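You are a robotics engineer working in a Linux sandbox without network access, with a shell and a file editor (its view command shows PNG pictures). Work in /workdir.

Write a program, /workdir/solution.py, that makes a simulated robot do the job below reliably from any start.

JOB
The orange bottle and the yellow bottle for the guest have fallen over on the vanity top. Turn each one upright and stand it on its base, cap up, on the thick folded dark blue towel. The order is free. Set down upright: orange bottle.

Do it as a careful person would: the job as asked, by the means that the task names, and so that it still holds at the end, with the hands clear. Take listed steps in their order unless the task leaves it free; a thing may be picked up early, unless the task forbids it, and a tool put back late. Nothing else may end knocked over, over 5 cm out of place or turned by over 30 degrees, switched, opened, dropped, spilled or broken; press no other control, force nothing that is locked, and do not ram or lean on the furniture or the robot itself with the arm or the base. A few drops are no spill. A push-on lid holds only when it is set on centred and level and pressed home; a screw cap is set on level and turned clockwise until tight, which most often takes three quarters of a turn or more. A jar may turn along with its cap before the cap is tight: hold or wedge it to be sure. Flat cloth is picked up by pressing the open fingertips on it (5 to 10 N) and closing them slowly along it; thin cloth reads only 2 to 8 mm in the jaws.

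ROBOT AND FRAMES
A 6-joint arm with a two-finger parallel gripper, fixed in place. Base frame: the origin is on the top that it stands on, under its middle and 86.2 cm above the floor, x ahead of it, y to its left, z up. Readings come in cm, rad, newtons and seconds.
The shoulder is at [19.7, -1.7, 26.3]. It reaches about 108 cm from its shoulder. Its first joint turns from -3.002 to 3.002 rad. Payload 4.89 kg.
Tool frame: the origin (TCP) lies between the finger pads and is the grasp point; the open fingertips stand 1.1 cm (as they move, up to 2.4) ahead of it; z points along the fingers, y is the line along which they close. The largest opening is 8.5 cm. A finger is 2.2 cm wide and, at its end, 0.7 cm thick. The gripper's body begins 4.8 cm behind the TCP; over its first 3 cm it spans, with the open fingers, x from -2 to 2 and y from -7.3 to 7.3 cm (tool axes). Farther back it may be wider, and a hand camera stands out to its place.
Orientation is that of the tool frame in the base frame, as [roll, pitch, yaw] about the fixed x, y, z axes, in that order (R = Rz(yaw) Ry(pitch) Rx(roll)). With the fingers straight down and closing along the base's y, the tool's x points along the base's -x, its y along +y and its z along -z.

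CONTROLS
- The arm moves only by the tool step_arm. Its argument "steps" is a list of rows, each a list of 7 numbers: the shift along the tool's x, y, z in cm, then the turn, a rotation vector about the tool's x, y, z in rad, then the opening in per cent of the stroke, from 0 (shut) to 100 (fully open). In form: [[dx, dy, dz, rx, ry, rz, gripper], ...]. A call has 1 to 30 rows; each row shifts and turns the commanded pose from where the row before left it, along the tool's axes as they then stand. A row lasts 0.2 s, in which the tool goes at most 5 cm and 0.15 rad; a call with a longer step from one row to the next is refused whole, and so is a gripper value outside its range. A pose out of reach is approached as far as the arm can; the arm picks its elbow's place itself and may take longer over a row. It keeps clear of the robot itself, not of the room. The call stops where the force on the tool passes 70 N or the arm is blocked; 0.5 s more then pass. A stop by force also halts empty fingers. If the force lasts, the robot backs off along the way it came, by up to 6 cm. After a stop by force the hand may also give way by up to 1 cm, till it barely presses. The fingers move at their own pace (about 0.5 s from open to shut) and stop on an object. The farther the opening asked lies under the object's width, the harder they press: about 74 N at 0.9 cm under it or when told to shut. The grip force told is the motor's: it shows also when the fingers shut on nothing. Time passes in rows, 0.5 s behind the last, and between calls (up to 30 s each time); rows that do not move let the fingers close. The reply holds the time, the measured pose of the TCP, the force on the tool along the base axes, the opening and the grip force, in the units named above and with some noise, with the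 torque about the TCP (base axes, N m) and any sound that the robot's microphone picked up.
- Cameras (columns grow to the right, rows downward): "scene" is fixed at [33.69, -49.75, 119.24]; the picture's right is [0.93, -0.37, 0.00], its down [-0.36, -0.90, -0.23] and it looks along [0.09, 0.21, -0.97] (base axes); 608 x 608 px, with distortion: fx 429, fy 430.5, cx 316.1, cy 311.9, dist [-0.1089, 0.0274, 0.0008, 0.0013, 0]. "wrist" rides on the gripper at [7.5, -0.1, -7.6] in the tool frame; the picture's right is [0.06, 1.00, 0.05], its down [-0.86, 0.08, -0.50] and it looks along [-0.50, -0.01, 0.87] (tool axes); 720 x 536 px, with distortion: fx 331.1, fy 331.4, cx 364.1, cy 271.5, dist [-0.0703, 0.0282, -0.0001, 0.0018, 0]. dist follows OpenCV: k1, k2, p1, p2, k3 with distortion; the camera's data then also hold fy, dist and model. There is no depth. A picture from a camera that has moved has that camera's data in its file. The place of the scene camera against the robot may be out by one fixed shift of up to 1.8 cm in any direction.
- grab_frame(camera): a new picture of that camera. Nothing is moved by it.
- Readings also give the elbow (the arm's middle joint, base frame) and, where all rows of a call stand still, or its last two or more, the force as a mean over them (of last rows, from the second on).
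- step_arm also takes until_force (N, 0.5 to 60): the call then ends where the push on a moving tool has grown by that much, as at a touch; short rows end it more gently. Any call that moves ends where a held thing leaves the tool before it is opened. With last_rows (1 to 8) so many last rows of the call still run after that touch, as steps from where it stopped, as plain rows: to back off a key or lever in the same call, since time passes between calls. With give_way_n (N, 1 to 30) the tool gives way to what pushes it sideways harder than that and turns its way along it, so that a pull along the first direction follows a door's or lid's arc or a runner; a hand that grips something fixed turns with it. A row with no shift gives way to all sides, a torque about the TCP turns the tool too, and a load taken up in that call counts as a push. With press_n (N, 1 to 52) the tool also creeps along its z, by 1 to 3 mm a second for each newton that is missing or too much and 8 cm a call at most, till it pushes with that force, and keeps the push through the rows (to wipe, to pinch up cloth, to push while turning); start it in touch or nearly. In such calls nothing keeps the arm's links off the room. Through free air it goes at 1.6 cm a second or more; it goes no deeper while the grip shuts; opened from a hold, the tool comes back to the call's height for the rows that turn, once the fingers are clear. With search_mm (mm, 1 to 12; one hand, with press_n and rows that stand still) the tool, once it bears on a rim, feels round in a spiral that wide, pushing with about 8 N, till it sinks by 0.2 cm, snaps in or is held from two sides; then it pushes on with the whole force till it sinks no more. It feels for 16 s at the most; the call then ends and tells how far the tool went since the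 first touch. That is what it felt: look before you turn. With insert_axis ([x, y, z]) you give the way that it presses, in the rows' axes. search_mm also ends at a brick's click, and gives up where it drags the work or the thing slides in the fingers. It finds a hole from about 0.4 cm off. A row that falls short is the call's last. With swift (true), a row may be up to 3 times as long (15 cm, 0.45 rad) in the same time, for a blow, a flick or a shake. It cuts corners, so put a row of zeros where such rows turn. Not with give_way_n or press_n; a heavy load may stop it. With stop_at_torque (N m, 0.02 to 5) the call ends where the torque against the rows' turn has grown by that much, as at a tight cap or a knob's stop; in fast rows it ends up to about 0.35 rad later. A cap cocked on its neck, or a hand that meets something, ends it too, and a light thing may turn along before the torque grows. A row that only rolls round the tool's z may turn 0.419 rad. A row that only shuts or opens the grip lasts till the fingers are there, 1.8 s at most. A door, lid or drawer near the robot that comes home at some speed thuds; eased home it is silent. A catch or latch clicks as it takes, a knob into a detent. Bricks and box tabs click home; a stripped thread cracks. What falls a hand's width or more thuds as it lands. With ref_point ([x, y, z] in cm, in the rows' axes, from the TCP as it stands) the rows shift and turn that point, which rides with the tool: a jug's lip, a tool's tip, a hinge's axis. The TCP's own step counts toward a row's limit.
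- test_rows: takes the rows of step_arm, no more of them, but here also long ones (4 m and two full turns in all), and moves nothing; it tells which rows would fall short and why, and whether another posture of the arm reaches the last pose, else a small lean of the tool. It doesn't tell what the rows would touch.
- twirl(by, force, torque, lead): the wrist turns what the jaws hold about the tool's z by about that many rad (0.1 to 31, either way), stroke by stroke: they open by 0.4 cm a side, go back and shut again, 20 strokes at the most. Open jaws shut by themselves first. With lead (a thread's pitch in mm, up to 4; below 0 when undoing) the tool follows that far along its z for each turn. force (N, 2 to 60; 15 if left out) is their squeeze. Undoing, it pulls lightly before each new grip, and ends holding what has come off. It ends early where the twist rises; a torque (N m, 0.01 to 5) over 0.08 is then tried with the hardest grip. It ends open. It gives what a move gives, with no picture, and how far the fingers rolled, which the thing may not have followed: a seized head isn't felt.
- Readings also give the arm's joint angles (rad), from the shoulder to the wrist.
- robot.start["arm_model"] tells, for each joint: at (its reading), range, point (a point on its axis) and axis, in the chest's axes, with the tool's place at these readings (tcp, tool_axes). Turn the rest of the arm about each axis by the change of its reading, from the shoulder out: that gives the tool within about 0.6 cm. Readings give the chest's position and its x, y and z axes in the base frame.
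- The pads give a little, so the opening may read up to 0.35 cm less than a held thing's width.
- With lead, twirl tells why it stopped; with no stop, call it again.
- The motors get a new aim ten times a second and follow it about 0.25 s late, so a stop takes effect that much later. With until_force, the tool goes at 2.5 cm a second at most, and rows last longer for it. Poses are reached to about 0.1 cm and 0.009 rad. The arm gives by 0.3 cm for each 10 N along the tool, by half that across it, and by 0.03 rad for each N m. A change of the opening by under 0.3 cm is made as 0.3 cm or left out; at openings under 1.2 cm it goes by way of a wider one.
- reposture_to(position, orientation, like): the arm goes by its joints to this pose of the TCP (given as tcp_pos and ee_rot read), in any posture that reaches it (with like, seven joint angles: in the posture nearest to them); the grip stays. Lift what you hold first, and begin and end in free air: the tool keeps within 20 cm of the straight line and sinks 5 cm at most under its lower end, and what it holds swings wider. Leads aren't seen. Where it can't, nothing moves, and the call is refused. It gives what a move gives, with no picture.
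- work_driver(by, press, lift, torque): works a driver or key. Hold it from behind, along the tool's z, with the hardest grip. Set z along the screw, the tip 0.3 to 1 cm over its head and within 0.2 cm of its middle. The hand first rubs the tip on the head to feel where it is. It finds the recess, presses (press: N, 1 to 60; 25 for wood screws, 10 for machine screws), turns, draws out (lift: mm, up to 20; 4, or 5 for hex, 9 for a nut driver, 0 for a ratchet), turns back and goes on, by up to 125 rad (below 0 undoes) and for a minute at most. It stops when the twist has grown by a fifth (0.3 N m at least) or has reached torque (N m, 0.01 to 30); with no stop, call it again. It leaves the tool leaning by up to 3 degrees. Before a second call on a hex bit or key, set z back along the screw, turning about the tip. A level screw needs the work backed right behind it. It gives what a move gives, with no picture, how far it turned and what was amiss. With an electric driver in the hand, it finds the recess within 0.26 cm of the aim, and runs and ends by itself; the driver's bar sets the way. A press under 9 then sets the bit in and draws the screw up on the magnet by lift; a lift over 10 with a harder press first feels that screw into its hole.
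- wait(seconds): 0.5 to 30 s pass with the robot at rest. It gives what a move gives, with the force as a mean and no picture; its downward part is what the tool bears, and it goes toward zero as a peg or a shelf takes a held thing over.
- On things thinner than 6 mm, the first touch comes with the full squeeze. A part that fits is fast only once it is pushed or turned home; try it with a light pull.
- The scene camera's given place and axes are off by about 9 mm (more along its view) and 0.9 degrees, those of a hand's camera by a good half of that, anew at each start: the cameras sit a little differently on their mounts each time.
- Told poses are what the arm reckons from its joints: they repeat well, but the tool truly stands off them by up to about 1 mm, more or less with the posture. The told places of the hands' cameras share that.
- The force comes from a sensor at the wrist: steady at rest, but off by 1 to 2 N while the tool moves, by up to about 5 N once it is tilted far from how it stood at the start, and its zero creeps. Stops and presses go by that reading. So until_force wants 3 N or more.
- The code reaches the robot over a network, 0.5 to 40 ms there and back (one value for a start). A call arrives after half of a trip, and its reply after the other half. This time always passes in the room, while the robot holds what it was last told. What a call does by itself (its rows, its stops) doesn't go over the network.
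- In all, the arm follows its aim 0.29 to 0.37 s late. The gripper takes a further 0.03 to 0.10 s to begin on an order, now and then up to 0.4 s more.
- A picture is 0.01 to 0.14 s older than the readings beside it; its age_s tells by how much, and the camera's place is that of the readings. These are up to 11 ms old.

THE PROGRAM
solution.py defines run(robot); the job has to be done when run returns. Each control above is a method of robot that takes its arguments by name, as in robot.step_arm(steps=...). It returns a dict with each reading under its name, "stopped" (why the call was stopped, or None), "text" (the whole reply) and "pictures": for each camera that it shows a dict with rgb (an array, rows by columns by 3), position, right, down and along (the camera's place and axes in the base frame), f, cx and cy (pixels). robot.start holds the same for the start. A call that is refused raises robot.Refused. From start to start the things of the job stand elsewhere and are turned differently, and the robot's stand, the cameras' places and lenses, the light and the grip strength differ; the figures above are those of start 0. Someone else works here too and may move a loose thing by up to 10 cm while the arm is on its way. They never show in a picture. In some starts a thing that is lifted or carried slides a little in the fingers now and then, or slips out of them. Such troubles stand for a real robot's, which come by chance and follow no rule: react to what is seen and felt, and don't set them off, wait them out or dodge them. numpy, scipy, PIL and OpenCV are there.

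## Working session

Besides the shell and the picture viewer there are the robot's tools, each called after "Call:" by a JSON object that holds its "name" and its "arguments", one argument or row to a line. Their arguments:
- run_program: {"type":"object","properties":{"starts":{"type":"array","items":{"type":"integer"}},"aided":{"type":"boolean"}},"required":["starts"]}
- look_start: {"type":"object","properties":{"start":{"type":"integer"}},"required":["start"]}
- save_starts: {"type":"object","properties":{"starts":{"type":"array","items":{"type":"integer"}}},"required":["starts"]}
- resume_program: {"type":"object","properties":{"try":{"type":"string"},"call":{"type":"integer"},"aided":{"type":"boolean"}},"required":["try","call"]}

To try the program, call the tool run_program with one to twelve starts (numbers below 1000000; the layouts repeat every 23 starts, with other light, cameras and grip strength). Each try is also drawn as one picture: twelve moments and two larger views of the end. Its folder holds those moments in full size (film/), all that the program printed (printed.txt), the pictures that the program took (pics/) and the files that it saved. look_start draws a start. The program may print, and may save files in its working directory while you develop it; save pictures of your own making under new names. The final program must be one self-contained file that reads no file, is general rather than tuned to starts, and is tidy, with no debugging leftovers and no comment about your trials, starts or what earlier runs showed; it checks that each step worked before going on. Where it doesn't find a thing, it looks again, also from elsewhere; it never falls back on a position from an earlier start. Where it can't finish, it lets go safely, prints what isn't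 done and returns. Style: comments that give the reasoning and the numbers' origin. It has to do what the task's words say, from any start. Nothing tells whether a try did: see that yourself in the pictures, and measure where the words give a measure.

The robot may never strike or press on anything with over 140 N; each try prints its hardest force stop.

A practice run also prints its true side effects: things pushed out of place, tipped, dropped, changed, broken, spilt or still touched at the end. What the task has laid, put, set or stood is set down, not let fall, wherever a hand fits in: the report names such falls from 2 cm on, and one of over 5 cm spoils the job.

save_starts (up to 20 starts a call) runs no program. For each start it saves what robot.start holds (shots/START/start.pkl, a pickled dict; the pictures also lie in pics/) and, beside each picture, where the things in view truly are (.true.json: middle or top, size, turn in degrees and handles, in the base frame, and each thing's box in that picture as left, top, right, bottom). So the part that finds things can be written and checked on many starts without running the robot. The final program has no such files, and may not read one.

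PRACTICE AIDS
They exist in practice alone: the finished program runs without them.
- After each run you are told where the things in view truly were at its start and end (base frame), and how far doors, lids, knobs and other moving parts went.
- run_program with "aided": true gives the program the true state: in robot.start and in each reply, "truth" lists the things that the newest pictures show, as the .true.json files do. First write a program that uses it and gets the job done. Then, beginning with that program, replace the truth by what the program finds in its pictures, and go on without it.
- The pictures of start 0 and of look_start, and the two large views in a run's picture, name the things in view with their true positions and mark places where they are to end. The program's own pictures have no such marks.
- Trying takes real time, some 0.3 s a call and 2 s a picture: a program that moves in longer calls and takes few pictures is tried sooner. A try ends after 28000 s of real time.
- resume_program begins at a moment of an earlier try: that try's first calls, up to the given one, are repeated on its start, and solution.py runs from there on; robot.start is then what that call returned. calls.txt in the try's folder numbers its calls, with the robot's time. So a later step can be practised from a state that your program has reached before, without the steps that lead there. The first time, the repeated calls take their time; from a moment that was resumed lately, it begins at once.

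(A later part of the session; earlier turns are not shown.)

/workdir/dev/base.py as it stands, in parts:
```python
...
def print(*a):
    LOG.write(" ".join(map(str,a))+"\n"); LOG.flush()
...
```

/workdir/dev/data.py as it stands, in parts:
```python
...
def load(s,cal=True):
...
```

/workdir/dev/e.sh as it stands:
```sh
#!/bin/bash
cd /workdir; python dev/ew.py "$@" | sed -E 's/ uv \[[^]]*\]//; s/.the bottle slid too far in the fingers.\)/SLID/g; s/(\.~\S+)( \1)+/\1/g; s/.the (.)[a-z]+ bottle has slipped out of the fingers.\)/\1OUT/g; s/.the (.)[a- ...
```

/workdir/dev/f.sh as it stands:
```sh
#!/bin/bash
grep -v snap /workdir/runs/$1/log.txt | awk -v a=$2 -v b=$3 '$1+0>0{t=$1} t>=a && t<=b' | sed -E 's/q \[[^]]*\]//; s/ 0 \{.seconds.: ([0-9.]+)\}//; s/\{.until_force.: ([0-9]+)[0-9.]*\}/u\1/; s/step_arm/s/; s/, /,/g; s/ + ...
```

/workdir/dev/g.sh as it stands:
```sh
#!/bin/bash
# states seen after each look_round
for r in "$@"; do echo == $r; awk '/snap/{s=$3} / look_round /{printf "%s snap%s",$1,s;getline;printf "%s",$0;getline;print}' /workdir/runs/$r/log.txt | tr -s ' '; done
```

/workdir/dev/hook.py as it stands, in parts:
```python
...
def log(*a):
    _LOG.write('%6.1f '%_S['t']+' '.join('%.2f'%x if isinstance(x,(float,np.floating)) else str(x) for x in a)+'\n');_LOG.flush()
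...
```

Call:
{"name": "run_program", "arguments": {
  "starts": [3000,3001,3002,3003,3004,3005,3006,3007,3008,2300,2361,1032]
}}

```text
start 3000: the program ran to its end; ended at 306 s after 171 calls; force stops 0; side effects: none; picture: runs/055_start3000/film.png
truly, at the start (base frame, cm): shower gel bottle middle [50.4, 5.2, 3.2], turned 84.0 degrees; folded hand towel middle [36.1, -4.5, 2.1]; junior shampoo bottle middle [98.9, 15.5, 18.9], turned 175.0 degrees; scrubbing brush middle [76.7, 6.4, 3.8], turned -92.0 degrees; junior shampoo bottle flip lid middle [98.8, 15.6, 30.5], turned to -0.0 degrees (shut 0.0, open 150.0); toilet roll middle [88.1, -5.2, 4.5], turned 94.0 degrees; shower gel bottle flip lid middle [40.0, 5.9, 3.2], turned to 0.0 degrees (shut 0.0, open 150.0); toilet roll middle [67.6, 21.5, 4.5], turned 112.0 degrees
truly, at the end (base frame, cm): shower gel bottle middle [40.0, -3.4, 12.7], turned -160.0 degrees; folded hand towel middle [36.2, -4.5, 1.7]; junior shampoo bottle middle [33.7, -5.1, 13.7], turned -74.0 degrees; junior shampoo bottle flip lid middle [34.2, -4.9, 25.3], turned to -0.0 degrees (shut 0.0, open 150.0); shower gel bottle flip lid middle [39.6, -3.4, 23.1], turned to -0.0 degrees (shut 0.0, open 150.0)
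truly, parts that move: junior shampoo bottle flip lid turns from 0 (shut) to 150 (open) degrees: -0 at the start, -0 to -0 on the way, -0 at the end; shower gel bottle flip lid turns from 0 (shut) to 150 (open) degrees: 0 at the start, 0 to 0 on the way, -0 at the end; hair dryer switch slides from 0 (shut) to 19 (open) mm: -0 at the start, -0 to -0 on the way, -0 at the end; toothbrush button slides from 0 (shut) to 2 (open) mm: -0 at the start, -0 to -0 on the way, -0 at the end

start 3001: the program ran to its end; ended at 305 s after 175 calls; force stops 0; side effects: none; picture: runs/055_start3001/film.png
truly, at the start (base frame, cm): shower gel bottle middle [59.4, 6.7, 2.9], turned 96.0 degrees; folded hand towel middle [35.7, -1.2, 1.7]; junior shampoo bottle middle [95.4, 18.0, 18.6], turned 178.0 degrees; left mirror door middle [23.0, 47.3, 67.6], turned to 0.0 degrees (shut 0.0, open 105.0); right mirror door middle [62.9, 45.6, 67.6], turned to 0.0 degrees (shut 0.0, open 105.0); face cloth middle [35.7, 28.6, -0.6], its own corners [[50.8, 43.1, -0.7], [21.7, 44.3, -0.4], [20.7, 14.3, -0.6], [50.4, 14.0, -0.4]], 100% lying open; bath salts lid middle [31.3, 52.4, 7.5], turned -169.0 degrees; shower gel bottle flip lid middle [49.1, 5.3, 2.9], turned to 0.0 degrees (shut 0.0, open 150.0)
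truly, at the end (base frame, cm): shower gel bottle middle [37.6, -3.2, 12.1], turned 134.0 degrees; folded hand towel middle [35.7, -1.1, 1.3]; junior shampoo bottle middle [33.5, 1.9, 13.1], turned 43.0 degrees; junior shampoo bottle flip lid middle [34.3, 1.6, 24.6], turned to -0.0 degrees (shut 0.0, open 150.0); shower gel bottle flip lid middle [37.5, -2.8, 22.6], turned to -0.0 degrees (shut 0.0, open 150.0); face cloth middle [35.7, 28.6, -0.6], its own corners [[50.8, 43.1, -0.7], [21.7, 44.3, -0.4], [20.7, 14.3, -0.6], [50.4, 14.0, -0.4]], 100% lying open
truly, parts that move: left mirror door turns from 0 (shut) to 105 (open) degrees: 0 at the start, 0 to 0 on the way, 0 at the end; right mirror door turns from 0 (shut) to 105 (open) degrees: 0 at the start, 0 to 0 on the way, 0 at the end; shower gel bottle flip lid turns from 0 (shut) to 150 (open) degrees: 0 at the start, 0 to 0 on the way, -0 at the end; junior shampoo bottle flip lid turns from 0 (shut) to 150 (open) degrees: -0 at the start, -0 to -0 on the way, -0 at the end; hair dryer switch slides from 0 (shut) to 19 (open) mm: -0 at the start, -0 to -0 on the way, -0 at the end; toothbrush button slides from 0 (shut) to 2 (open) mm: -0 at the start, -0 to -0 on the way, -0 at the end; top left vanity drawer slides from 0 (shut) to 648 (open) mm: 0 at the start, 0 to 0 on the way, 0 at the end

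start 3002: the program ran to its end; ended at 401 s after 199 calls; force stops 0; side effects: spare shampoo tipped; scrubbing brush was pushed out of place; picture: runs/055_start3002/film.png
truly, at the start (base frame, cm): shower gel bottle middle [47.1, -41.6, 2.5], turned 42.0 degrees; folded hand towel middle [23.8, -24.9, 1.7]; junior shampoo bottle middle [84.5, -66.1, 17.5], turned 129.0 degrees; bath salts lid middle [72.0, -1.4, 7.4], turned 139.0 degrees; spray bottle middle [48.6, 20.9, 13.1], turned 19.0 degrees; bath salts jar middle [72.0, -1.4, 3.5], turned 139.0 degrees; lid middle [61.5, 18.1, 4.1], turned -56.0 degrees; left mirror door middle [59.4, 6.8, 66.6], turned to 0.0 degrees (shut 0.0, open 105.0); face cloth middle [53.7, -14.8, -0.6], its own corners [[74.8, -17.0, -0.4], [56.3, 5.8, -0.5], [33.3, -12.9, -0.6], [52.3, -35.3, -0.4]], 100% lying open; body butter jar middle [61.5, 18.1, 1.7], turned -56.0 degrees; measuring jug middle [29.1, 5.1, 6.6], turned -64.0 degrees; lid middle [40.5, 34.3, 20.1], turned -51.0 degrees; teaspoon middle [82.4, -14.0, -0.2], turned 139.0 degrees; rubber duck middle [31.4, 19.1, 3.0], turned -91.0 degrees; wide-tooth comb middle [78.2, -21.6, -0.5], turned 130.0 degrees
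truly, at the end (base frame, cm): shower gel bottle middle [42.1, -42.6, 8.1], turned -87.0 degrees; folded hand towel middle [23.8, -24.9, 1.7]; junior shampoo bottle middle [65.9, -54.8, 1.5], turned 16.0 degrees; shower gel bottle flip lid middle [42.1, -42.6, 17.6], turned to -0.0 degrees (shut 0.0, open 150.0); box of gauze pads middle [67.6, -37.0, 4.6], turned 140.0 degrees; junior shampoo bottle flip lid middle [68.8, -64.8, 1.5], turned to 0.0 degrees (shut 0.0, open 150.0); scrubbing brush middle [44.9, -30.9, 3.5], turned 99.0 degrees; right mirror door middle [84.0, -24.0, 66.6], turned to 0.0 degrees (shut 0.0, open 105.0); wide-tooth comb middle [78.2, -21.6, -0.5], turned 130.0 degrees; hair dryer middle [88.0, -59.6, 2.2], turned 129.0 degrees; tissue middle [95.4, -33.6, 2.6], its own corners [[105.8, -37.2, 2.1], [92.7, -22.9, 2.1], [89.9, -25.6, 6.1], [103.0, -39.7, 6.1]], 55% lying open
truly, parts that move: left mirror door turns from 0 (shut) to 105 (open) degrees: 0 at the start, 0 to 0 on the way, 0 at the end; shower gel bottle flip lid turns from 0 (shut) to 150 (open) degrees: 0 at the start, 0 to 0.1 on the way, -0 at the end; junior shampoo bottle flip lid turns from 0 (shut) to 150 (open) degrees: -0 at the start, -0 to -0 on the way, 0 at the end; right mirror door turns from 0 (shut) to 105 (open) degrees: 0 at the start, 0 to 0 on the way, 0 at the end; toothbrush button slides from 0 (shut) to 2 (open) mm: -0 at the start, -0 to -0 on the way, -0 at the end; hair dryer switch slides from 0 (shut) to 19 (open) mm: -0 at the start, -0 to -0 on the way, -0 at the end
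Not done: the yellow bottle was not seen to stand on the towel (no way was found to move the yellow bottle).
Not done: the orange bottle was not seen to stand on the towel (no way was found to move the yellow bottle).

start 3003: the program ran to its end; ended at 324 s after 170 calls; force stops 0; side effects: none; picture: runs/055_start3003/film.png
truly, at the start (base frame, cm): shower gel bottle middle [53.7, 8.9, 1.2], turned 95.0 degrees; folded hand towel middle [47.8, -4.5, 1.7]; junior shampoo bottle middle [98.3, 25.2, 17.8], turned -178.0 degrees; soap pump middle [88.9, 7.8, 18.2], slid to -0.0 (shut 0.0, open 1.4); shower gel bottle flip lid middle [43.9, 8.1, 1.2], turned to 0.0 degrees (shut 0.0, open 150.0); scrubbing brush middle [76.9, 13.5, 3.5], turned -87.0 degrees
truly, at the end (base frame, cm): shower gel bottle middle [50.4, -2.4, 11.3], turned 35.0 degrees; folded hand towel middle [48.0, -4.4, 1.2]; junior shampoo bottle middle [45.7, -6.2, 12.1], turned 127.0 degrees; junior shampoo bottle flip lid middle [46.1, -5.9, 22.9], turned to -0.0 degrees (shut 0.0, open 150.0); shower gel bottle flip lid middle [50.0, -2.6, 21.0], turned to -0.0 degrees (shut 0.0, open 150.0)
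truly, parts that move: soap pump slides from 0 (shut) to 14 (open) mm: -0 at the start, -0 to -0 on the way, -0 at the end; shower gel bottle flip lid turns from 0 (shut) to 150 (open) degrees: 0 at the start, 0 to 0 on the way, -0 at the end; junior shampoo bottle flip lid turns from 0 (shut) to 150 (open) degrees: -0 at the start, -0 to -0 on the way, -0 at the end; hair dryer switch slides from 0 (shut) to 19 (open) mm: -0 at the start, -0 to -0 on the way, -0 at the end; toothbrush button slides from 0 (shut) to 2 (open) mm: -0 at the start, -0 to -0 on the way, -0 at the end; top left vanity drawer slides from 0 (shut) to 651 (open) mm: 0 at the start, 0 to 0 on the way, 0 at the end

start 3004: the program ran to its end; ended at 351 s after 186 calls; force stops 0; side effects: none; picture: runs/055_start3004/film.png
truly, at the start (base frame, cm): shower gel bottle middle [67.0, 21.1, 2.5], turned 96.0 degrees; folded hand towel middle [40.2, 6.5, 1.6]; junior shampoo bottle middle [102.0, 37.9, 17.7], turned -175.0 degrees; shower gel bottle flip lid middle [57.5, 19.9, 2.5], turned to 0.0 degrees (shut 0.0, open 150.0)
truly, at the end (base frame, cm): shower gel bottle middle [41.4, 4.3, 11.2], turned -48.0 degrees; folded hand towel middle [40.2, 6.5, 1.3]; junior shampoo bottle middle [37.6, 8.9, 12.2], turned 45.0 degrees; junior shampoo bottle flip lid middle [38.2, 8.5, 22.8], turned to -0.0 degrees (shut 0.0, open 150.0); shower gel bottle flip lid middle [41.0, 4.2, 20.9], turned to -0.0 degrees (shut 0.0, open 150.0); measuring jug middle [12.9, 34.2, 6.7], turned 31.0 degrees; face cloth middle [41.5, 40.2, -0.6], its own corners [[54.2, 56.5, -0.8], [25.5, 53.8, -0.5], [28.6, 24.0, -0.7], [58.0, 27.7, -0.5]], 100% lying open
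truly, parts that move: shower gel bottle flip lid turns from 0 (shut) to 150 (open) degrees: 0 at the start, 0 to 0 on the way, -0 at the end; junior shampoo bottle flip lid turns from 0 (shut) to 150 (open) degrees: -0 at the start, -0 to -0 on the way, -0 at the end; right mirror door turns from 0 (shut) to 105 (open) degrees: 0 at the start, 0 to 0 on the way, 0 at the end; hair dryer switch slides from 0 (shut) to 19 (open) mm: -0 at the start, -0 to -0 on the way, -0 at the end; toothbrush button slides from 0 (shut) to 2 (open) mm: -0 at the start, -0 to -0 on the way, -0 at the end; top left vanity drawer slides from 0 (shut) to 647 (open) mm: 0 at the start, 0 to 0 on the way, 0 at the end

start 3005: the program ran to its end; ended at 432 s after 227 calls; force stops 0; side effects: none; picture: runs/055_start3005/film.png
truly, at the start (base frame, cm): shower gel bottle middle [37.6, -10.8, 3.0], turned 93.0 degrees; folded hand towel middle [67.0, 0.7, 2.3]; junior shampoo bottle middle [6.5, -20.3, 11.9], turned -15.0 degrees; box of bandages middle [31.4, -30.3, 4.8], turned -120.0 degrees; right mirror door middle [34.4, -45.4, 60.1], turned to 0.0 degrees (shut 0.0, open 105.0); wide-tooth comb middle [39.8, -42.6, 0.3], turned 2.0 degrees; teaspoon middle [41.0, -51.0, 0.6], turned 13.0 degrees; bath salts lid middle [60.3, -51.4, 7.4], turned -14.0 degrees; face cloth middle [57.4, -29.1, 0.3], its own corners [[44.8, -42.4, 1.1], [70.4, -42.3, 0.4], [70.0, -15.9, 0.2], [43.8, -17.0, 0.4]], 100% lying open; shower gel bottle flip lid middle [45.9, -10.7, 2.9], turned to 0.0 degrees (shut 0.0, open 150.0); tissue middle [21.4, -48.2, 3.2], its own corners [[13.2, -53.5, 2.6], [30.4, -52.1, 2.6], [30.1, -48.8, 6.3], [12.9, -50.2, 6.4]], 54%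 lying open; scrubbing brush middle [23.8, -12.8, 3.9], turned 91.0 degrees; box middle [21.4, -48.7, 2.3], turned 5.0 degrees; bath salts jar middle [60.3, -51.4, 3.9], turned -14.0 degrees; left mirror door middle [69.5, -45.0, 60.1], turned to 0.0 degrees (shut 0.0, open 105.0); hair dryer middle [5.5, -39.4, 2.7], turned -27.0 degrees
truly, at the end (base frame, cm): shower gel bottle middle [64.1, 1.5, 10.8], turned 13.0 degrees; folded hand towel middle [67.0, 0.7, 2.0]; junior shampoo bottle middle [70.4, 2.0, 11.7], turned -86.0 degrees; shower gel bottle flip lid middle [64.4, 1.3, 19.1], turned to -0.0 degrees (shut 0.0, open 150.0); junior shampoo bottle flip lid middle [71.1, 2.5, 20.8], turned to -0.0 degrees (shut 0.0, open 150.0)
truly, parts that move: right mirror door turns from 0 (shut) to 105 (open) degrees: 0 at the start, 0 to 0 on the way, 0 at the end; shower gel bottle flip lid turns from 0 (shut) to 150 (open) degrees: 0 at the start, 0 to 0 on the way, -0 at the end; left mirror door turns from 0 (shut) to 105 (open) degrees: 0 at the start, 0 to 0 on the way, -0 at the end; spray bottle trigger turns from 0 (shut) to 20 (open) degrees: -0 at the start, -0 to -0 on the way, -0 at the end; junior shampoo bottle flip lid turns from 0 (shut) to 150 (open) degrees: 0 at the start, 0 to 0 on the way, -0 at the end; hair dryer switch slides from 0 (shut) to 17 (open) mm: -0 at the start, -0 to -0 on the way, -0 at the end; top left vanity drawer slides from 0 (shut) to 570 (open) mm: 0 at the start, 0 to 0 on the way, 0 at the end

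start 3006: the program ran to its end; ended at 399 s after 218 calls; force stops 0; side effects: none; picture: runs/055_start3006/film.png
truly, at the start (base frame, cm): shower gel bottle middle [67.4, 3.8, 1.6], turned 88.0 degrees; folded hand towel middle [37.3, 0.9, 1.9]; junior shampoo bottle middle [110.0, 20.0, 18.7], turned 177.0 degrees
truly, at the end (base frame, cm): shower gel bottle middle [39.4, -1.0, 12.1], turned 148.0 degrees; folded hand towel middle [37.2, 0.9, 1.5]; junior shampoo bottle middle [33.9, 2.4, 13.1], turned 57.0 degrees; junior shampoo bottle flip lid middle [34.3, 1.9, 24.7], turned to -0.0 degrees (shut 0.0, open 150.0); shower gel bottle flip lid middle [39.1, -0.7, 22.5], turned to -0.0 degrees (shut 0.0, open 150.0); measuring jug middle [18.2, 27.5, 6.9], turned 50.0 degrees; spray bottle trigger middle [18.5, 46.9, 22.9], turned to -0.0 degrees (shut 0.0, open 20.0); face cloth middle [50.5, 30.6, -0.4], its own corners [[65.8, 44.3, 0.5], [36.7, 46.3, -0.3], [35.5, 16.4, -0.4], [65.1, 16.0, -0.3]], 100% lying open
truly, parts that move: junior shampoo bottle flip lid turns from 0 (shut) to 150 (open) degrees: -0 at the start, -0 to -0 on the way, -0 at the end; soap pump slides from 0 (shut) to 14 (open) mm: -0 at the start, -0 to -0 on the way, -0 at the end; right mirror door turns from 0 (shut) to 105 (open) degrees: 0 at the start, 0 to 0 on the way, 0 at the end; shower gel bottle flip lid turns from 0 (shut) to 150 (open) degrees: 0 at the start, 0 to 0 on the way, -0 at the end; top left vanity drawer slides from 0 (shut) to 646 (open) mm: 0 at the start, 0 to 0 on the way, 0 at the end; hair dryer switch slides from 0 (shut) to 19 (open) mm: -0 at the start, -0 to -0 on the way, -0 at the end; toothbrush button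 slides from 0 (shut) to 2 (open) mm: -0 at the start, -0 to -0 on the way, -0 at the end; spray bottle trigger turns from 0 (shut) to 20 (open) degrees: -0 at the start, -0 to -0 on the way, -0 at the end

start 3007: the program ran to its end; ended at 314 s after 168 calls; force stops 0; side effects: none; picture: runs/055_start3007/film.png
truly, at the start (base frame, cm): shower gel bottle middle [54.4, 17.2, 2.6], turned -77.0 degrees; folded hand towel middle [40.6, -1.0, 1.9]; junior shampoo bottle middle [90.8, 33.7, 16.2], turned -174.0 degrees; cream cleanser flip lid middle [75.6, 4.9, 19.9], turned to -0.0 degrees (shut 0.0, open 150.0); shower gel bottle flip lid middle [46.1, 15.7, 2.5], turned to 0.0 degrees (shut 0.0, open 150.0); cream cleanser middle [75.7, 4.9, 9.4], turned -98.0 degrees; scrubbing brush middle [72.1, 21.5, 3.6], turned -82.0 degrees
truly, at the end (base frame, cm): shower gel bottle middle [43.4, -0.7, 10.5], turned -178.0 degrees; folded hand towel middle [40.6, -1.0, 1.6]; junior shampoo bottle middle [37.3, -0.7, 11.4], turned -90.0 degrees; junior shampoo bottle flip lid middle [37.0, -1.1, 20.8], turned to -0.0 degrees (shut 0.0, open 150.0); shower gel bottle flip lid middle [43.2, -0.5, 19.0], turned to -0.0 degrees (shut 0.0, open 150.0)
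truly, parts that move: cream cleanser flip lid turns from 0 (shut) to 150 (open) degrees: -0 at the start, -0 to -0 on the way, -0 at the end; shower gel bottle flip lid turns from 0 (shut) to 150 (open) degrees: 0 at the start, 0 to 0 on the way, -0 at the end; junior shampoo bottle flip lid turns from 0 (shut) to 150 (open) degrees: -0 at the start, -0 to -0 on the way, -0 at the end; right mirror door turns from 0 (shut) to 105 (open) degrees: 0 at the start, 0 to 0 on the way, 0 at the end; hair dryer switch slides from 0 (shut) to 17 (open) mm: -0 at the start, -0 to -0 on the way, -0 at the end; left mirror door turns from 0 (shut) to 105 (open) degrees: 0 at the start, 0 to 0 on the way, 0 at the end; toothbrush button slides from 0 (shut) to 1 (open) mm: -0 at the start, -0 to -0 on the way, -0 at the end

start 3008: the program ran to its end; ended at 1583 s after 878 calls; force stops 0; side effects: scrubbing brush was pushed out of place; picture: runs/055_start3008/film.png
truly, at the start (base frame, cm): shower gel bottle middle [50.5, 13.5, 1.9], turned -112.0 degrees; folded hand towel middle [38.0, -1.9, 2.1]; junior shampoo bottle middle [89.6, 18.0, 18.0], turned 176.0 degrees
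truly, at the end (base frame, cm): shower gel bottle middle [41.1, -2.3, 11.6], turned -28.0 degrees; folded hand towel middle [36.6, -2.4, 1.5]; junior shampoo bottle middle [35.9, 0.6, 12.6], turned 64.0 degrees; junior shampoo bottle flip lid middle [36.2, 0.1, 23.1], turned to -0.0 degrees (shut 0.0, open 150.0); shower gel bottle flip lid middle [40.6, -2.1, 21.1], turned to -0.0 degrees (shut 0.0, open 150.0); face cloth middle [30.6, 30.2, -0.1], its own corners [[46.3, 44.1, -0.2], [17.2, 46.2, 0.0], [15.3, 16.4, -0.2], [44.7, 15.2, 0.0]], 100% lying open
truly, parts that move: junior shampoo bottle flip lid turns from 0 (shut) to 150 (open) degrees: -0 at the start, -0 to 34.6 on the way, -0 at the end; shower gel bottle flip lid turns from 0 (shut) to 150 (open) degrees: 0 at the start, 0 to 0.1 on the way, -0 at the end; hair dryer switch slides from 0 (shut) to 19 (open) mm: -0 at the start, -0 to -0 on the way, -0 at the end; toothbrush button slides from 0 (shut) to 2 (open) mm: -0 at the start, -0 to -0 on the way, -0 at the end; right mirror door turns from 0 (shut) to 105 (open) degrees: 0 at the start, 0 to 0 on the way, 0 at the end; top left vanity drawer slides from 0 (shut) to 643 (open) mm: 0 at the start, 0 to 0 on the way, 0 at the end; top right vanity drawer slides from 0 (shut) to 643 (open) mm: 0 at the start, 0 to 0 on the way, 0 at the end

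start 2300: the program ran to its end; ended at 213 s after 533 calls; force stops 0; side effects: none; picture: runs/055_start2300/film.png
truly, at the start (base frame, cm): shower gel bottle middle [57.6, -10.2, 3.3], turned 97.0 degrees; folded hand towel middle [81.9, 4.5, 2.5]; junior shampoo bottle middle [17.6, -21.0, 2.1], turned -18.0 degrees; scrubbing brush middle [35.9, -13.0, 4.3], turned 91.0 degrees; box of gauze pads middle [36.4, 8.7, 5.4], turned 86.0 degrees; shower gel bottle flip lid middle [67.2, -9.5, 3.3], turned to -0.0 degrees (shut 0.0, open 150.0)
truly, at the end (base frame, cm): shower gel bottle middle [57.6, -10.2, 3.3], turned 97.0 degrees; folded hand towel middle [81.9, 4.5, 2.5]; junior shampoo bottle middle [17.6, -21.0, 2.1], turned -18.0 degrees; junior shampoo bottle flip lid middle [20.9, -10.8, 2.1], turned to 0.0 degrees (shut 0.0, open 150.0); hair dryer cord middle [-5.1, -21.5, 0.8]; hair dryer middle [17.9, -49.7, 3.0], turned -32.0 degrees; brush head middle [-7.2, -53.2, 21.0], turned 1.0 degrees; scrubbing brush middle [35.9, -13.0, 4.3], turned 91.0 degrees; hair dryer switch middle [13.2, -49.1, 5.3], slid to 0.03 (shut 0.0, open 1.9); hair dryer plug middle [-24.1, -21.7, 16.9], turned 91.0 degrees; toothbrush charger plug middle [-24.0, -34.5, 16.9], turned 91.0 degrees; toothbrush button middle [-7.2, -51.9, 12.0], slid to -0.0 (shut 0.0, open 0.2)
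truly, parts that move: shower gel bottle flip lid turns from 0 (shut) to 150 (open) degrees: -0 at the start, -0 to -0 on the way, -0 at the end; left mirror door turns from 0 (shut) to 105 (open) degrees: 0 at the start, 0 to 0 on the way, 0 at the end; junior shampoo bottle flip lid turns from 0 (shut) to 150 (open) degrees: 0 at the start, 0 to 0 on the way, 0 at the end; hair dryer switch slides from 0 (shut) to 19 (open) mm: 0.3 at the start, 0.3 to 0.3 on the way, 0.3 at the end; right mirror door turns from 0 (shut) to 105 (open) degrees: 0 at the start, 0 to 0 on the way, 0 at the end; toothbrush button slides from 0 (shut) to 2 (open) mm: -0 at the start, -0 to -0 on the way, -0 at the end
Not done: the yellow bottle was not seen to stand on the towel (no way was found to move the yellow bottle).
Not done: the orange bottle was not seen to stand on the towel (no way was found to move the yellow bottle).

start 2361: the program ran to its end; ended at 942 s after 517 calls; force stops 0; side effects: none; picture: runs/055_start2361/film.png
truly, at the start (base frame, cm): shower gel bottle middle [37.1, -10.1, 3.0], turned -89.0 degrees; folded hand towel middle [66.9, 0.7, 2.3]; junior shampoo bottle middle [6.0, -19.4, 11.9], turned -4.0 degrees; left mirror door middle [69.4, -45.0, 60.1], turned to 0.0 degrees (shut 0.0, open 105.0); measuring jug middle [78.1, -22.9, 6.7], turned -118.0 degrees; face cloth middle [57.3, -29.1, 0.3], its own corners [[44.7, -42.5, 1.0], [70.3, -42.2, 0.4], [69.9, -15.8, 0.2], [43.7, -16.9, 0.4]], 100% lying open; shower gel bottle flip lid middle [45.4, -9.8, 2.9], turned to 0.0 degrees (shut 0.0, open 150.0); right mirror door middle [34.3, -45.4, 60.1], turned to 0.0 degrees (shut 0.0, open 105.0); bath salts lid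 middle [60.2, -51.3, 7.4], turned -14.0 degrees
truly, at the end (base frame, cm): shower gel bottle middle [65.0, 2.3, 10.6], turned 12.0 degrees; folded hand towel middle [66.9, 0.8, 2.0]; junior shampoo bottle middle [71.1, 3.8, 11.3], turned 95.0 degrees; junior shampoo bottle flip lid middle [71.8, 4.6, 20.4], turned to -0.0 degrees (shut 0.0, open 150.0); shower gel bottle flip lid middle [65.2, 2.2, 18.8], turned to -0.0 degrees (shut 0.0, open 150.0)
truly, parts that move: left mirror door turns from 0 (shut) to 105 (open) degrees: 0 at the start, 0 to 0 on the way, -0 at the end; shower gel bottle flip lid turns from 0 (shut) to 150 (open) degrees: 0 at the start, 0 to 102.2 on the way, -0 at the end; right mirror door turns from 0 (shut) to 105 (open) degrees: 0 at the start, 0 to 0 on the way, -0 at the end; spray bottle trigger turns from 0 (shut) to 20 (open) degrees: -0 at the start, -0 to -0 on the way, -0 at the end; junior shampoo bottle flip lid turns from 0 (shut) to 150 (open) degrees: 0 at the start, 0 to 0 on the way, -0 at the end; hair dryer switch slides from 0 (shut) to 17 (open) mm: -0 at the start, -0 to -0 on the way, -0 at the end; top left vanity drawer slides from 0 (shut) to 570 (open) mm: 0 at the start, 0 to 0 on the way, 0 at the end; second left vanity drawer slides from 0 (shut) to 570 (open) mm: 0 at the start, 0 to 0 on the way, 0 at the end

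start 1032: the program ran to its end; ended at 933 s after 512 calls; force stops 0; side effects: hand soap was pushed out of place; picture: runs/055_start1032/film.png
truly, at the start (base frame, cm): shower gel bottle middle [44.2, -8.7, 3.0], turned -85.0 degrees; folded hand towel middle [76.1, -0.1, 2.2]; junior shampoo bottle middle [10.5, -18.3, 12.0], turned -18.0 degrees; lid middle [45.3, 10.1, 13.7], turned 99.0 degrees; hair spray can middle [45.3, 10.1, 7.3], turned 99.0 degrees
truly, at the end (base frame, cm): shower gel bottle middle [74.4, 2.6, 10.8], turned -42.0 degrees; folded hand towel middle [76.2, -0.1, 1.8]; junior shampoo bottle middle [78.4, -1.1, 11.6], turned 49.0 degrees; junior shampoo bottle flip lid middle [77.8, -1.3, 21.3], turned to -0.0 degrees (shut 0.0, open 150.0); shower gel bottle flip lid middle [74.5, 2.1, 19.6], turned to -0.0 degrees (shut 0.0, open 150.0); measuring jug middle [86.2, -22.6, 6.8], turned -125.0 degrees; face cloth middle [63.0, -27.9, 0.1], its own corners [[49.9, -42.0, 0.8], [77.0, -41.1, 0.2], [75.7, -13.6, 0.1], [48.5, -15.7, 0.3]], 100% lying open; left mirror door middle [76.3, -44.0, 62.5], turned to 0.0 degrees (shut 0.0, open 105.0); lid middle [45.3, 10.1, 13.7], turned 99.0 degrees; spray bottle middle [92.7, -43.5, 12.9], turned -107.0 degrees; sponge middle [102.0, -15.0, 1.4]
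truly, parts that move: left mirror door turns from 0 (shut) to 105 (open) degrees: 0 at the start, 0 to 0 on the way, 0 at the end; spray bottle trigger turns from 0 (shut) to 20 (open) degrees: -0 at the start, -0 to -0 on the way, -0 at the end; soap pump slides from 0 (shut) to 13 (open) mm: -0 at the start, -0 to -0 on the way, -0 at the end; shower gel bottle flip lid turns from 0 (shut) to 150 (open) degrees: 0 at the start, 0 to 4.9 on the way, -0 at the end; right mirror door turns from 0 (shut) to 105 (open) degrees: 0 at the start, 0 to 0 on the way, 0 at the end; junior shampoo bottle flip lid turns from 0 (shut) to 150 (open) degrees: 0 at the start, 0 to 0 on the way, -0 at the end; hair dryer switch slides from 0 (shut) to 17 (open) mm: -0 at the start, -0 to -0 on the way, -0 at the end; top left vanity drawer slides from 0 (shut) to 594 (open) mm: 0 at the start, 0 to 0 on the way, 0 at the end
```

```bash
cd /workdir && dev/e.sh 055_start3002 055_start3008 055_start2300 055_start1032 055_start2361 | cut -c1-200
```

```text
== 055_start3002 
 41.7 0.03 t10 h.42 s0.0 c+ w3.9 !!68.1 oGONE R 
 87.8 0.07 t40 h.42 s0.4 c- w6.5 . . . on_top OK 
 144.8 1.07 t30 h.67 s-0.4 c- w4.4 (1.9,0.2,0.2) LEFT !!178.4 yOUT R 
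 197.9 1.40 t-20 h.42 s0.4 c- w7.6 . (0,-0.1,0.9) on_top OK 
 250.9 1.51 t40 h.42 s0.8 c- w7.6 . !!277.9 yOUT R !!298.0 o way was found to move the yellow bottle') R !!337.0 o way was found to move the yellow bottle') R !!369.6 o way was found to move the yello
== 055_start3008 
 35.5 1.98 t40 h.42 s1.6 c- w6.5 (0,0.2,0) on_top OK 
 109.4 1.07 t30 h.67 s-0.4 c- w4.4 (2.6,-0.4,0.6) (5.4,-0.2,-1.3) LOOK first OK 
 210.9 0.02 t0 h.67 s-0.4 c+ w4.4 . . . on_top OK LOOK shut_lid OK 
 312.6 0.08 t10 h.67 s-0.4 c+ w4.4 (3.2,0.1,-0.2) (3.8,-0.5,-0.1) LOOK first OK 
 403.1 0.08 t10 h.67 s-0.4 c+ w4.4 . . . . LOOK first OK 
 497.7 0.10 t10 h.67 s-0.8 c+ w4.0 . (0.8,0.6,-0.3) LOOK second OK 
 594.4 2.27 t40 h.42 s0.8 c- w7.6 LEFT !!615.9 yOUT R 
 635.8 2.18 t30 h.42 s0.4 c- w7.6 . (0.1,0.3,-3.5) on_top OK 
 699.8 4.84 t40 h.68 s1.2 c+ w6.8 !!730.9 'the hand ended 1.4 cm short of its goal (not stopped)') put_down OK R 
 764.6 6.28 t35 h.54 s0.0 c- w6.8 !!793.0 'the jaws shut to 8.1 cm on a bottle of 6.8 cm') R 
 814.0 5.08 t45 h.60 s1.6 c+ w6.8 (0,0,0,10.5) LEFT !!851.6 oOUT R 
 880.7 5.12 t45 h.60 s1.6 c+ w6.8 (0,0,0,10.8) !!922.8 'the hand ended 3.6 cm short of its goal (not stopped)') (1.5,-0,-4.8,9.2) put_down OK R 
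 982.6 0.25 t10 h.67 s-0.4 c+ w4.4 (4.2,-1.2,0.6) LEFT !!1014.9 yOUT R LOOK shut_lid OK 
 1080.6 0.48 t10 h.67 s-0.4 c+ w4.4 . LEFT !!1111.1 yOUT R 
 1131.3 9.30 t20 h.92 s0.4 c- w4.4 . LEFT !!1184.0 yOUT LOOK None recover OK 
 1245.1 1.49 t20 h.42 s0.4 c+ w7.6 (0,0.1,-1.1) (-0.1,-0.2,-0.5) (-0,-0,-0.5) on_top OK 
 1305.2 0.04 t40 h.42 s0.4 c- w6.5 . (0,0.2,0.5) on_top OK LOOK shut_lid OK 
 1399.5 0.17 t15 h.67 s-0.4 c+ w4.4 . (0.2,0.6,-0.4) LOOK first OK 
 1490.2 0.06 t10 h.67 s-0.8 c+ w4.1 . . . . LOOK second OK
== 055_start2300 !!34.8 o way was found to move the yellow bottle') R !!110.0 o way was found to move the yellow bottle') R !!161.8 o way was found to move the yellow bottle') R
== 055_start1032 
 36.2 1.55 t-10 h.42 s1.2 c+ w7.0 . !!81.2 'as the bottle now sits in the fingers, the arm has no room to set (-0.2,0.3,13.7,-1.3) put_down OK R 
 148.9 1.69 t20 h.34 s0.8 c+ w7.0 (0.1,0,6.3,-0.8) !!176.0 'as the bottle now sits in the fingers, the arm has no room to set put_down OK R 
 212.3 0.75 t10 h.42 s0.4 c+ w7.1 (0.2,0.3,3.1,-0.9) !!232.8 'as the bottle now sits in the fingers, the arm has no room to set put_down OK R 
 267.9 0.72 t10 h.42 s0.4 c+ w7.0 . . . on_top OK 
 322.0 0.37 t40 h.54 s0.8 c+ w3.7 . . !!369.0 "the hand ended 3.4 cm short of its goal (stopped in row 3: the for . . . . put_down OK R 
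 447.7 0.28 t20 h.67 s-0.8 c+ w4.1 (2.6,-0.5,0.4) LOOK first OK 
 551.5 0.40 t20 h.67 s-0.8 c+ w4.1 . . . . LOOK first OK 
 660.9 1.70 t50 h.67 s0.4 c+ w3.7 . LEFT !!688.6 oOUT R LOOK 
 726.6 0.19 t30 h.42 s0.8 c+ w6.0 . (0.1,-0.5,-0.3) on_top OK LOOK LOOK shut_lid OK 
 838.6 1.49 t40 h.67 s-0.4 c- w3.7 . . . . LOOK second OK
== 055_start2361 
 37.9 1.27 t-10 h.42 s1.2 c+ w6.6 . LEFT !!97.0 yOUT R 
 120.2 0.13 t40 h.42 s0.8 c- w6.6 LEFT !!147.9 yOUT R 
 165.7 0.38 t50 h.42 s1.2 c- w6.6 LEFT !!195.1 yOUT R 
 213.5 0.13 t40 h.42 s0.8 c- w6.6 . (0.1,-0.7,-1.2) on_top OK 
 275.4 0.42 t50 h.42 s0.8 c- w5.7 . LEFT !!300.1 oOUT R 
 320.2 0.71 t20 h.42 s0.8 c+ w5.7 . (-0.1,-0.2,1.8,-0.7) !!361.3 'as the bottle now sits in the fingers, the arm has no room to set (-0.1,-0.2,1.8,-0.7) put_down OK R 
 412.9 0.29 t15 h.72 s-0.8 c+ w3.8 (0.1,0.5,0) (0.9,1.6,0.1) LOOK first OK 
 504.1 0.55 t30 h.67 s-0.8 c+ w3.6 (0.3,0.5,-0.1) !!522.0 'as the bottle now sits in the fingers, the arm has no room to set put_down OK R LOOK 
 568.5 0.55 t30 h.67 s-0.8 c+ w3.6 . LEFT (3.2,2.6,-2) !!592.5 'as the bottle now sits in the fingers, the arm has no room to set (3.8,2.6,-1.7) put_down OK R LOOK LOOK shut_lid OK 
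 736.2 0.55 t30 h.67 s-0.8 c+ w3.6 . (0,0.4,-0.2) !!763.7 'as the bottle now sits in the fingers, the arm has no room to set (0,0.4,-0.2) put_down OK R LOOK 
 833.5 0.24 t20 h.67 s-0.8 c+ w3.6 . (0.6,0.3,-0) LOOK second OK
```

View /workdir/runs/055_start3002/film.png

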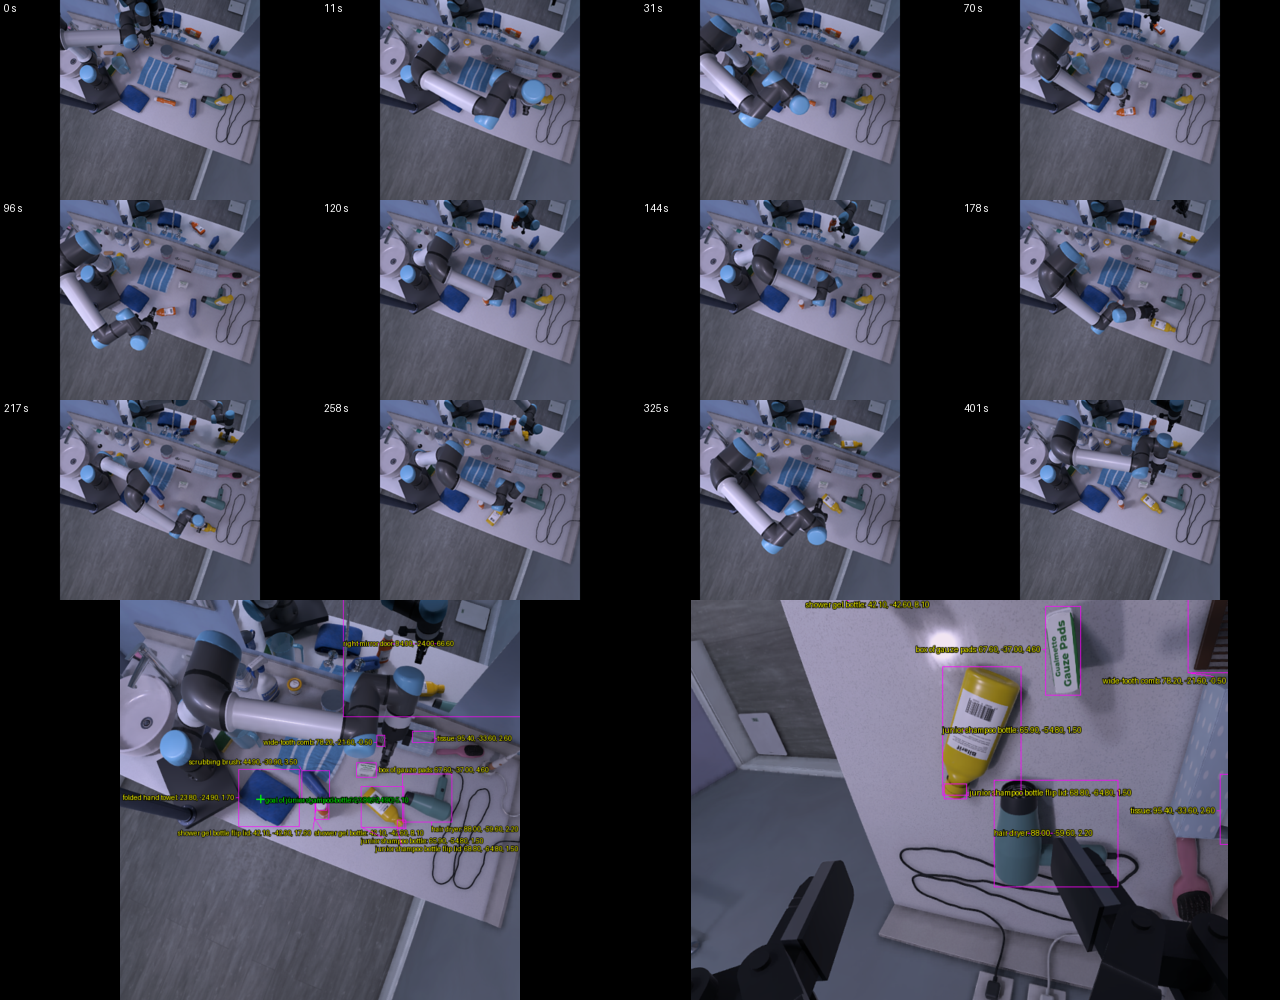

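View /workdir/runs/055_start3008/film.png

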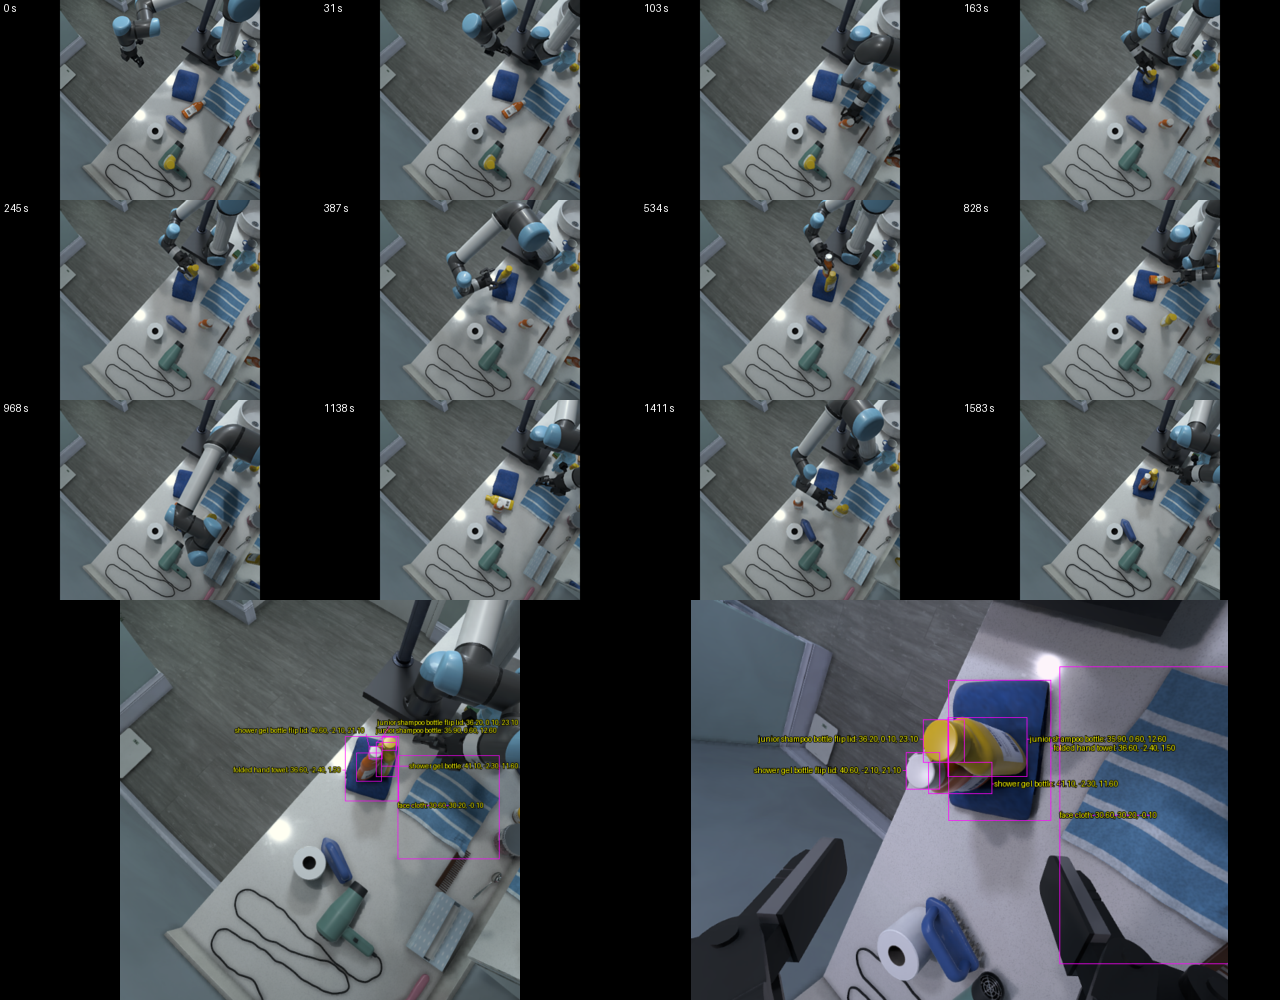

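```bash
cd /workdir && dev/f.sh 055_start3002 160 180 150 | grep -v wait; grep heard runs/055_start3002/log.txt | sed -E 's/F .*\(/(/' | cut -c1-120; grep -h -o '"name": "spare shampoo"[^}]*' shots/*/pics/*.true.json | head -2 | cut -c1-200; python - <<'E'
import json,glob
for f in sorted(glob.glob('/workdir/shots/*/pics/*.true.json')):
    n=int(f.split('/')[3])
    if n%23==3002%23:
        for t in json.load(open(f))['things']:
            if 'spare' in t['name']: print(n,t['name'],t['centre'],t.get('size'))
E
```

```text
 160.3 #81 s 23 [80.43,-60.67,25.2] F [-1.0,0.6,6.8] w 8.49 0.10 
 161.4 confirm y(84,-66,18) lean 0.6 L 19.5
 166.2 #84 s 20 u7 [84.72,-66.3,21.18] F [-1.3,1.0,6.8] w 8.49 0.00 
 168.8 #86 s 3 [84.69,-66.28,21.24] F [-1.29,0.88,8.3] w 4.40 84.70 
 168.8 close_on tilt29.3 h0.680 s-0.38 cam-1 y(84,-66,18) lean 0.1 L 19.5
 171.6 #88 s 7 [84.73,-66.31,25.09] F [-1.2,0.9,3.7] w 4.28 86.10 
 172.6 check_hold (2s) in_hand slip(1.9,0.2,0.2) tilt29.5 h0.777 s-0.59 cam-1 y(84,-66,20) lean 0.2 L 19.5
 177.4 #91 s 30 [58.09,-60.64,30.41] F [0.5,-0.5,4.3] w 0.00 65.70 stopped in row 12: the held thing left the tool; the commanded pose is now the meas
 178.4 !! stand_first Trouble('the yellow bottle has slipped out of the fingers')
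 178.4     #92 wait 0 {'seconds': 0.5} [58.09, -60.64, 30.41] ('heard', 'thud')
 275.9     #144 step_arm 26  [60.21, -44.37, 16.73] ('heard', 'thud')
```

```bash
cd /workdir && cat > dev/t65.py <<'E'
import re,glob,sys
n=0
for f in sorted(glob.glob('runs/0[45][1257]_*/log.txt')):
    run=f.split('/')[1]
    if run[:3] not in('041','042','047','051','055'): continue
    L=open(f).read().split('\n');z=None;ev=[];lifts=0;click=False;lean=0;sl=0
    for i,l in enumerate(L):
        m=re.search(r'#\d+ step_arm.*?\[\S+, \S+, (\S+)\]',l)
        if m: z=float(m[1])
        if 'close_on' in l and '!!' not in l: lifts+=1;lean=float(re.search(r'lean (\S+)',l)[1])
        if 'click' in l: click=True
        m=re.search(r'!! (stand\w+|put_down).*the (\w)\w+ bottle has slipped',l)
        if m: ev.append('%s%s%.0f'%(m[2],'|' if lean<30 else '_',z))
        if 'shut_lid' in l and 'DONE' in l: ev.append('LID+' if click else 'lid-');click=False
        m=re.search(r'check_hold.*slip\(([^,]+),([^,]+)',l)
        if m: sl=max(sl,abs(float(m[1])),abs(float(m[2])))
    n+=1
    if ev or lifts>3 or sl>1.5: print(run[:3]+'/'+run[9:],'n%d'%lifts,'s%.0f'%sl,*ev,end=' ;; ')
print(n)
E
python dev/t65.py
```

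```text
041/23 n6 s4 o_6 ;; 041/27 n4 s4 ;; 041/30 n4 s6 ;; 041/32 n8 s1 ;; 041/35 n6 s0 ;; 042/31 n4 s1 o|23 ;; 042/39 n5 s2 o_15 o|28 ;; 042/43 n3 s5 ;; 042/44 n2 s3 ;; 042/45 n10 s7 ;; 047/39 n14 s5 o_15 y|30 y_9 y_40 ;; 047/43 n12 s8 y|28 ;; 047/48 n4 s3 ;; 047/50 n4 s1 ;; 047/51 n4 s5 ;; 051/1032 n39 s0 y_6 y_6 y_6 y_6 y_7 y_6 y_14 y_7 y_6 y_6 y_11 ;; 051/2016 n24 s1 y_9 y_6 y_6 y_11 o_6 LID+ ;; 051/2024 n13 s5 y_9 y_7 y_27 lid- ;; 051/2338 n25 s4 y_15 y_8 y_10 y_10 y_7 y_6 y_12 ;; 051/2343 n6 s4 o_7 lid- ;; 051/46 n6 s0 y_7 ;; 055/1032 n10 s3 o|24 LID+ ;; 055/2361 n11 s4 y_18 y_7 y_7 o_9 LID+ ;; 055/3002 n4 s2 y|30 y_17 ;; 055/3005 n5 s0 ;; 055/3006 n4 s1 o_13 ;; 055/3008 n18 s5 lid- y_7 o_13 y|26 LID+ y|28 y_27 lid- ;; 52
```

```bash
cd /workdir && dev/g.sh 055_start3008 | head -8; grep choose runs/055_start3008/log.txt | head -6 | sed -E 's/.*(uv.*)/\1/'; dev/f.sh 055_start3008 525 580 150 | grep -v wait | cut -c1-105; grep heard runs/055_start3008/log.txt | sed -E 's/F .*\(/(/' | cut -c1-120 | head -3;  awk '$1>490 && $1<595 && (/snap/)' runs/055_start3008/log.txt | tr -s ' ' | sed 's/ wrist//; s/snap //' | tr '\n' ';'
```

```text
== 055_start3008
210.9 snap29 y(36,-2,13) lean 12.5 L 19.7 o(56,26,9) lean 0.7 L 17.6
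312.6 snap40 y(61,-9,10) lean 0.1 L 19.8 o(56,26,9) lean 0.7 L 17.6
403.1 snap52 y(37,-5,13) lean 7.2 L 19.7 o(56,26,9) lean 0.7 L 17.6
497.7 snap64 y(39,1,13) lean 7.4 L 19.8 o(56,26,9) lean 0.7 L 17.6
594.4 snap76 y(39,15,2) lean 89.4 L 19.7 o(37,-3,12) lean 3.9 L 17.7
635.8 snap82 y(39,15,2) lean 90.2 L 19.7 o(29,6,4) lean 104.0 L 17.8
764.6 snap94 y(54,25,10) lean 1.5 L 19.6 o(28,6,4) lean 103.7 L 17.8
uv [26.16 20.02] yaw -103.20
uv [-2.74  1.46] yaw 56.25
uv [ 20.12 -14.38] yaw 88.80
uv [-2.74 -2.91] yaw 135.00
uv [2.74 2.91] yaw 135.00
uv [-2.02 -1.51] yaw -135.73
 525.4 #284 s 23 [34.79,-6.71,24.07] F [-5.0,-0.8,-4.5] w 4.19 80.30 
 526.5 check_hold (2s) in_hand slip(0.8,0.6,-0.3) tilt10.3 h0.708 s-1.50 cam+1 o(34,-8,20) lean 0.4 L 17.
 530.0 #287 s 3 u15 [35.98,-4.83,24.74] F [-5.2,-1.3,-4.6] w 4.19 80.40 
 531.0 check_hold (2s) in_hand slip(0.8,0.6,-0.3) tilt10.3 h0.708 s-1.50 cam+1 o(35,-6,21) lean 0.4 L 17.
 540.6 #291 s 30 u9 [36.96,-2.81,13.83] F [-5.3,-1.2,-2.1] w 4.19 80.50 ('heard','thud')
 542.0 #292 s 8 u9 [36.96,-2.81,13.06] F [-4.9,-1.6,4.5] w 4.19 80.00 stopped in row 5: the force on the 
 543.1 check_hold (2s) in_hand slip(0.8,0.6,-0.3) tilt10.3 h0.708 s-1.50 cam+1 o(36,-4,9) lean 0.2 L 17.9
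 546.4 #295 s 4 [36.94,-2.82,13.65] F [-5.1,-1.5,-1.7] w 4.19 80.10 
 548.5 #297 s 2 [36.94,-2.82,13.85] F [-5.0,-1.1,-3.0] w 4.19 80.40 
 550.9 #299 s 3 [36.94,-2.82,13.85] F [-4.79,-1.01,-2.8] w 4.56 0.10 
 553.6 #300 s 10 u6 [37.19,-2.41,15.65] F [-5.3,-1.3,-2.7] w 4.56 0.00 
 555.4 #301 s 6 [37.09,-2.47,15.65] F [-4.8,-1.6,-2.8] w 4.56 0.10 
 558.7 #303 s 3 [37.15,-2.57,15.63] F [-4.75,-1.28,-2.49] w 4.96 0.00 
 560.5 #304 s 6 [37.07,-2.63,15.72] F [-4.8,-1.1,-2.9] w 4.96 0.10 
 563.8 #306 s 3 [37.07,-2.63,15.71] F [-4.88,-1.14,-2.85] w 5.28 0.00 
 567.3 #309 s 3 [37.07,-2.63,15.71] F [-4.85,-1.15,-2.85] w 6.27 0.10 
 571.4 #310 s 17 [36.72,-3.38,15.68] F [-5.2,-0.9,-2.7] w 6.27 0.10 
 574.9 #313 s 3 [36.73,-3.38,15.68] F [-4.95,-0.99,-2.8] w 7.15 0.00 
 577.6 #314 s 10 [33.2,-10.41,17.07] F [-4.6,-1.0,-2.8] w 7.15 0.00 
 579.0 #315 s 3 [33.2,-10.41,17.07] F [-4.58,-1.02,-2.61] w 8.51 0.10 
 540.6     #291 step_arm 30 {'until_force': 9.89} [36.96, -2.81, 13.83] ('heard', 'thud')
1055.3     #593 step_arm 29 {'until_force': 45.0} [53.05, 24.39, 22.92] ('heard', 'click')
1110.0     #622 step_arm 18  [47.76, 13.24, 27.85] ('heard', 'thud')
 490.4 62; 494.4 63; 497.7 64; 507.9 65; 514.8 66; 518.0 67; 526.5 68; 531.0 69; 543.1 70; 565.8 71; 573.4 72; 583.3 73; 587.1 74; 591.0 75; 594.4 76;
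```

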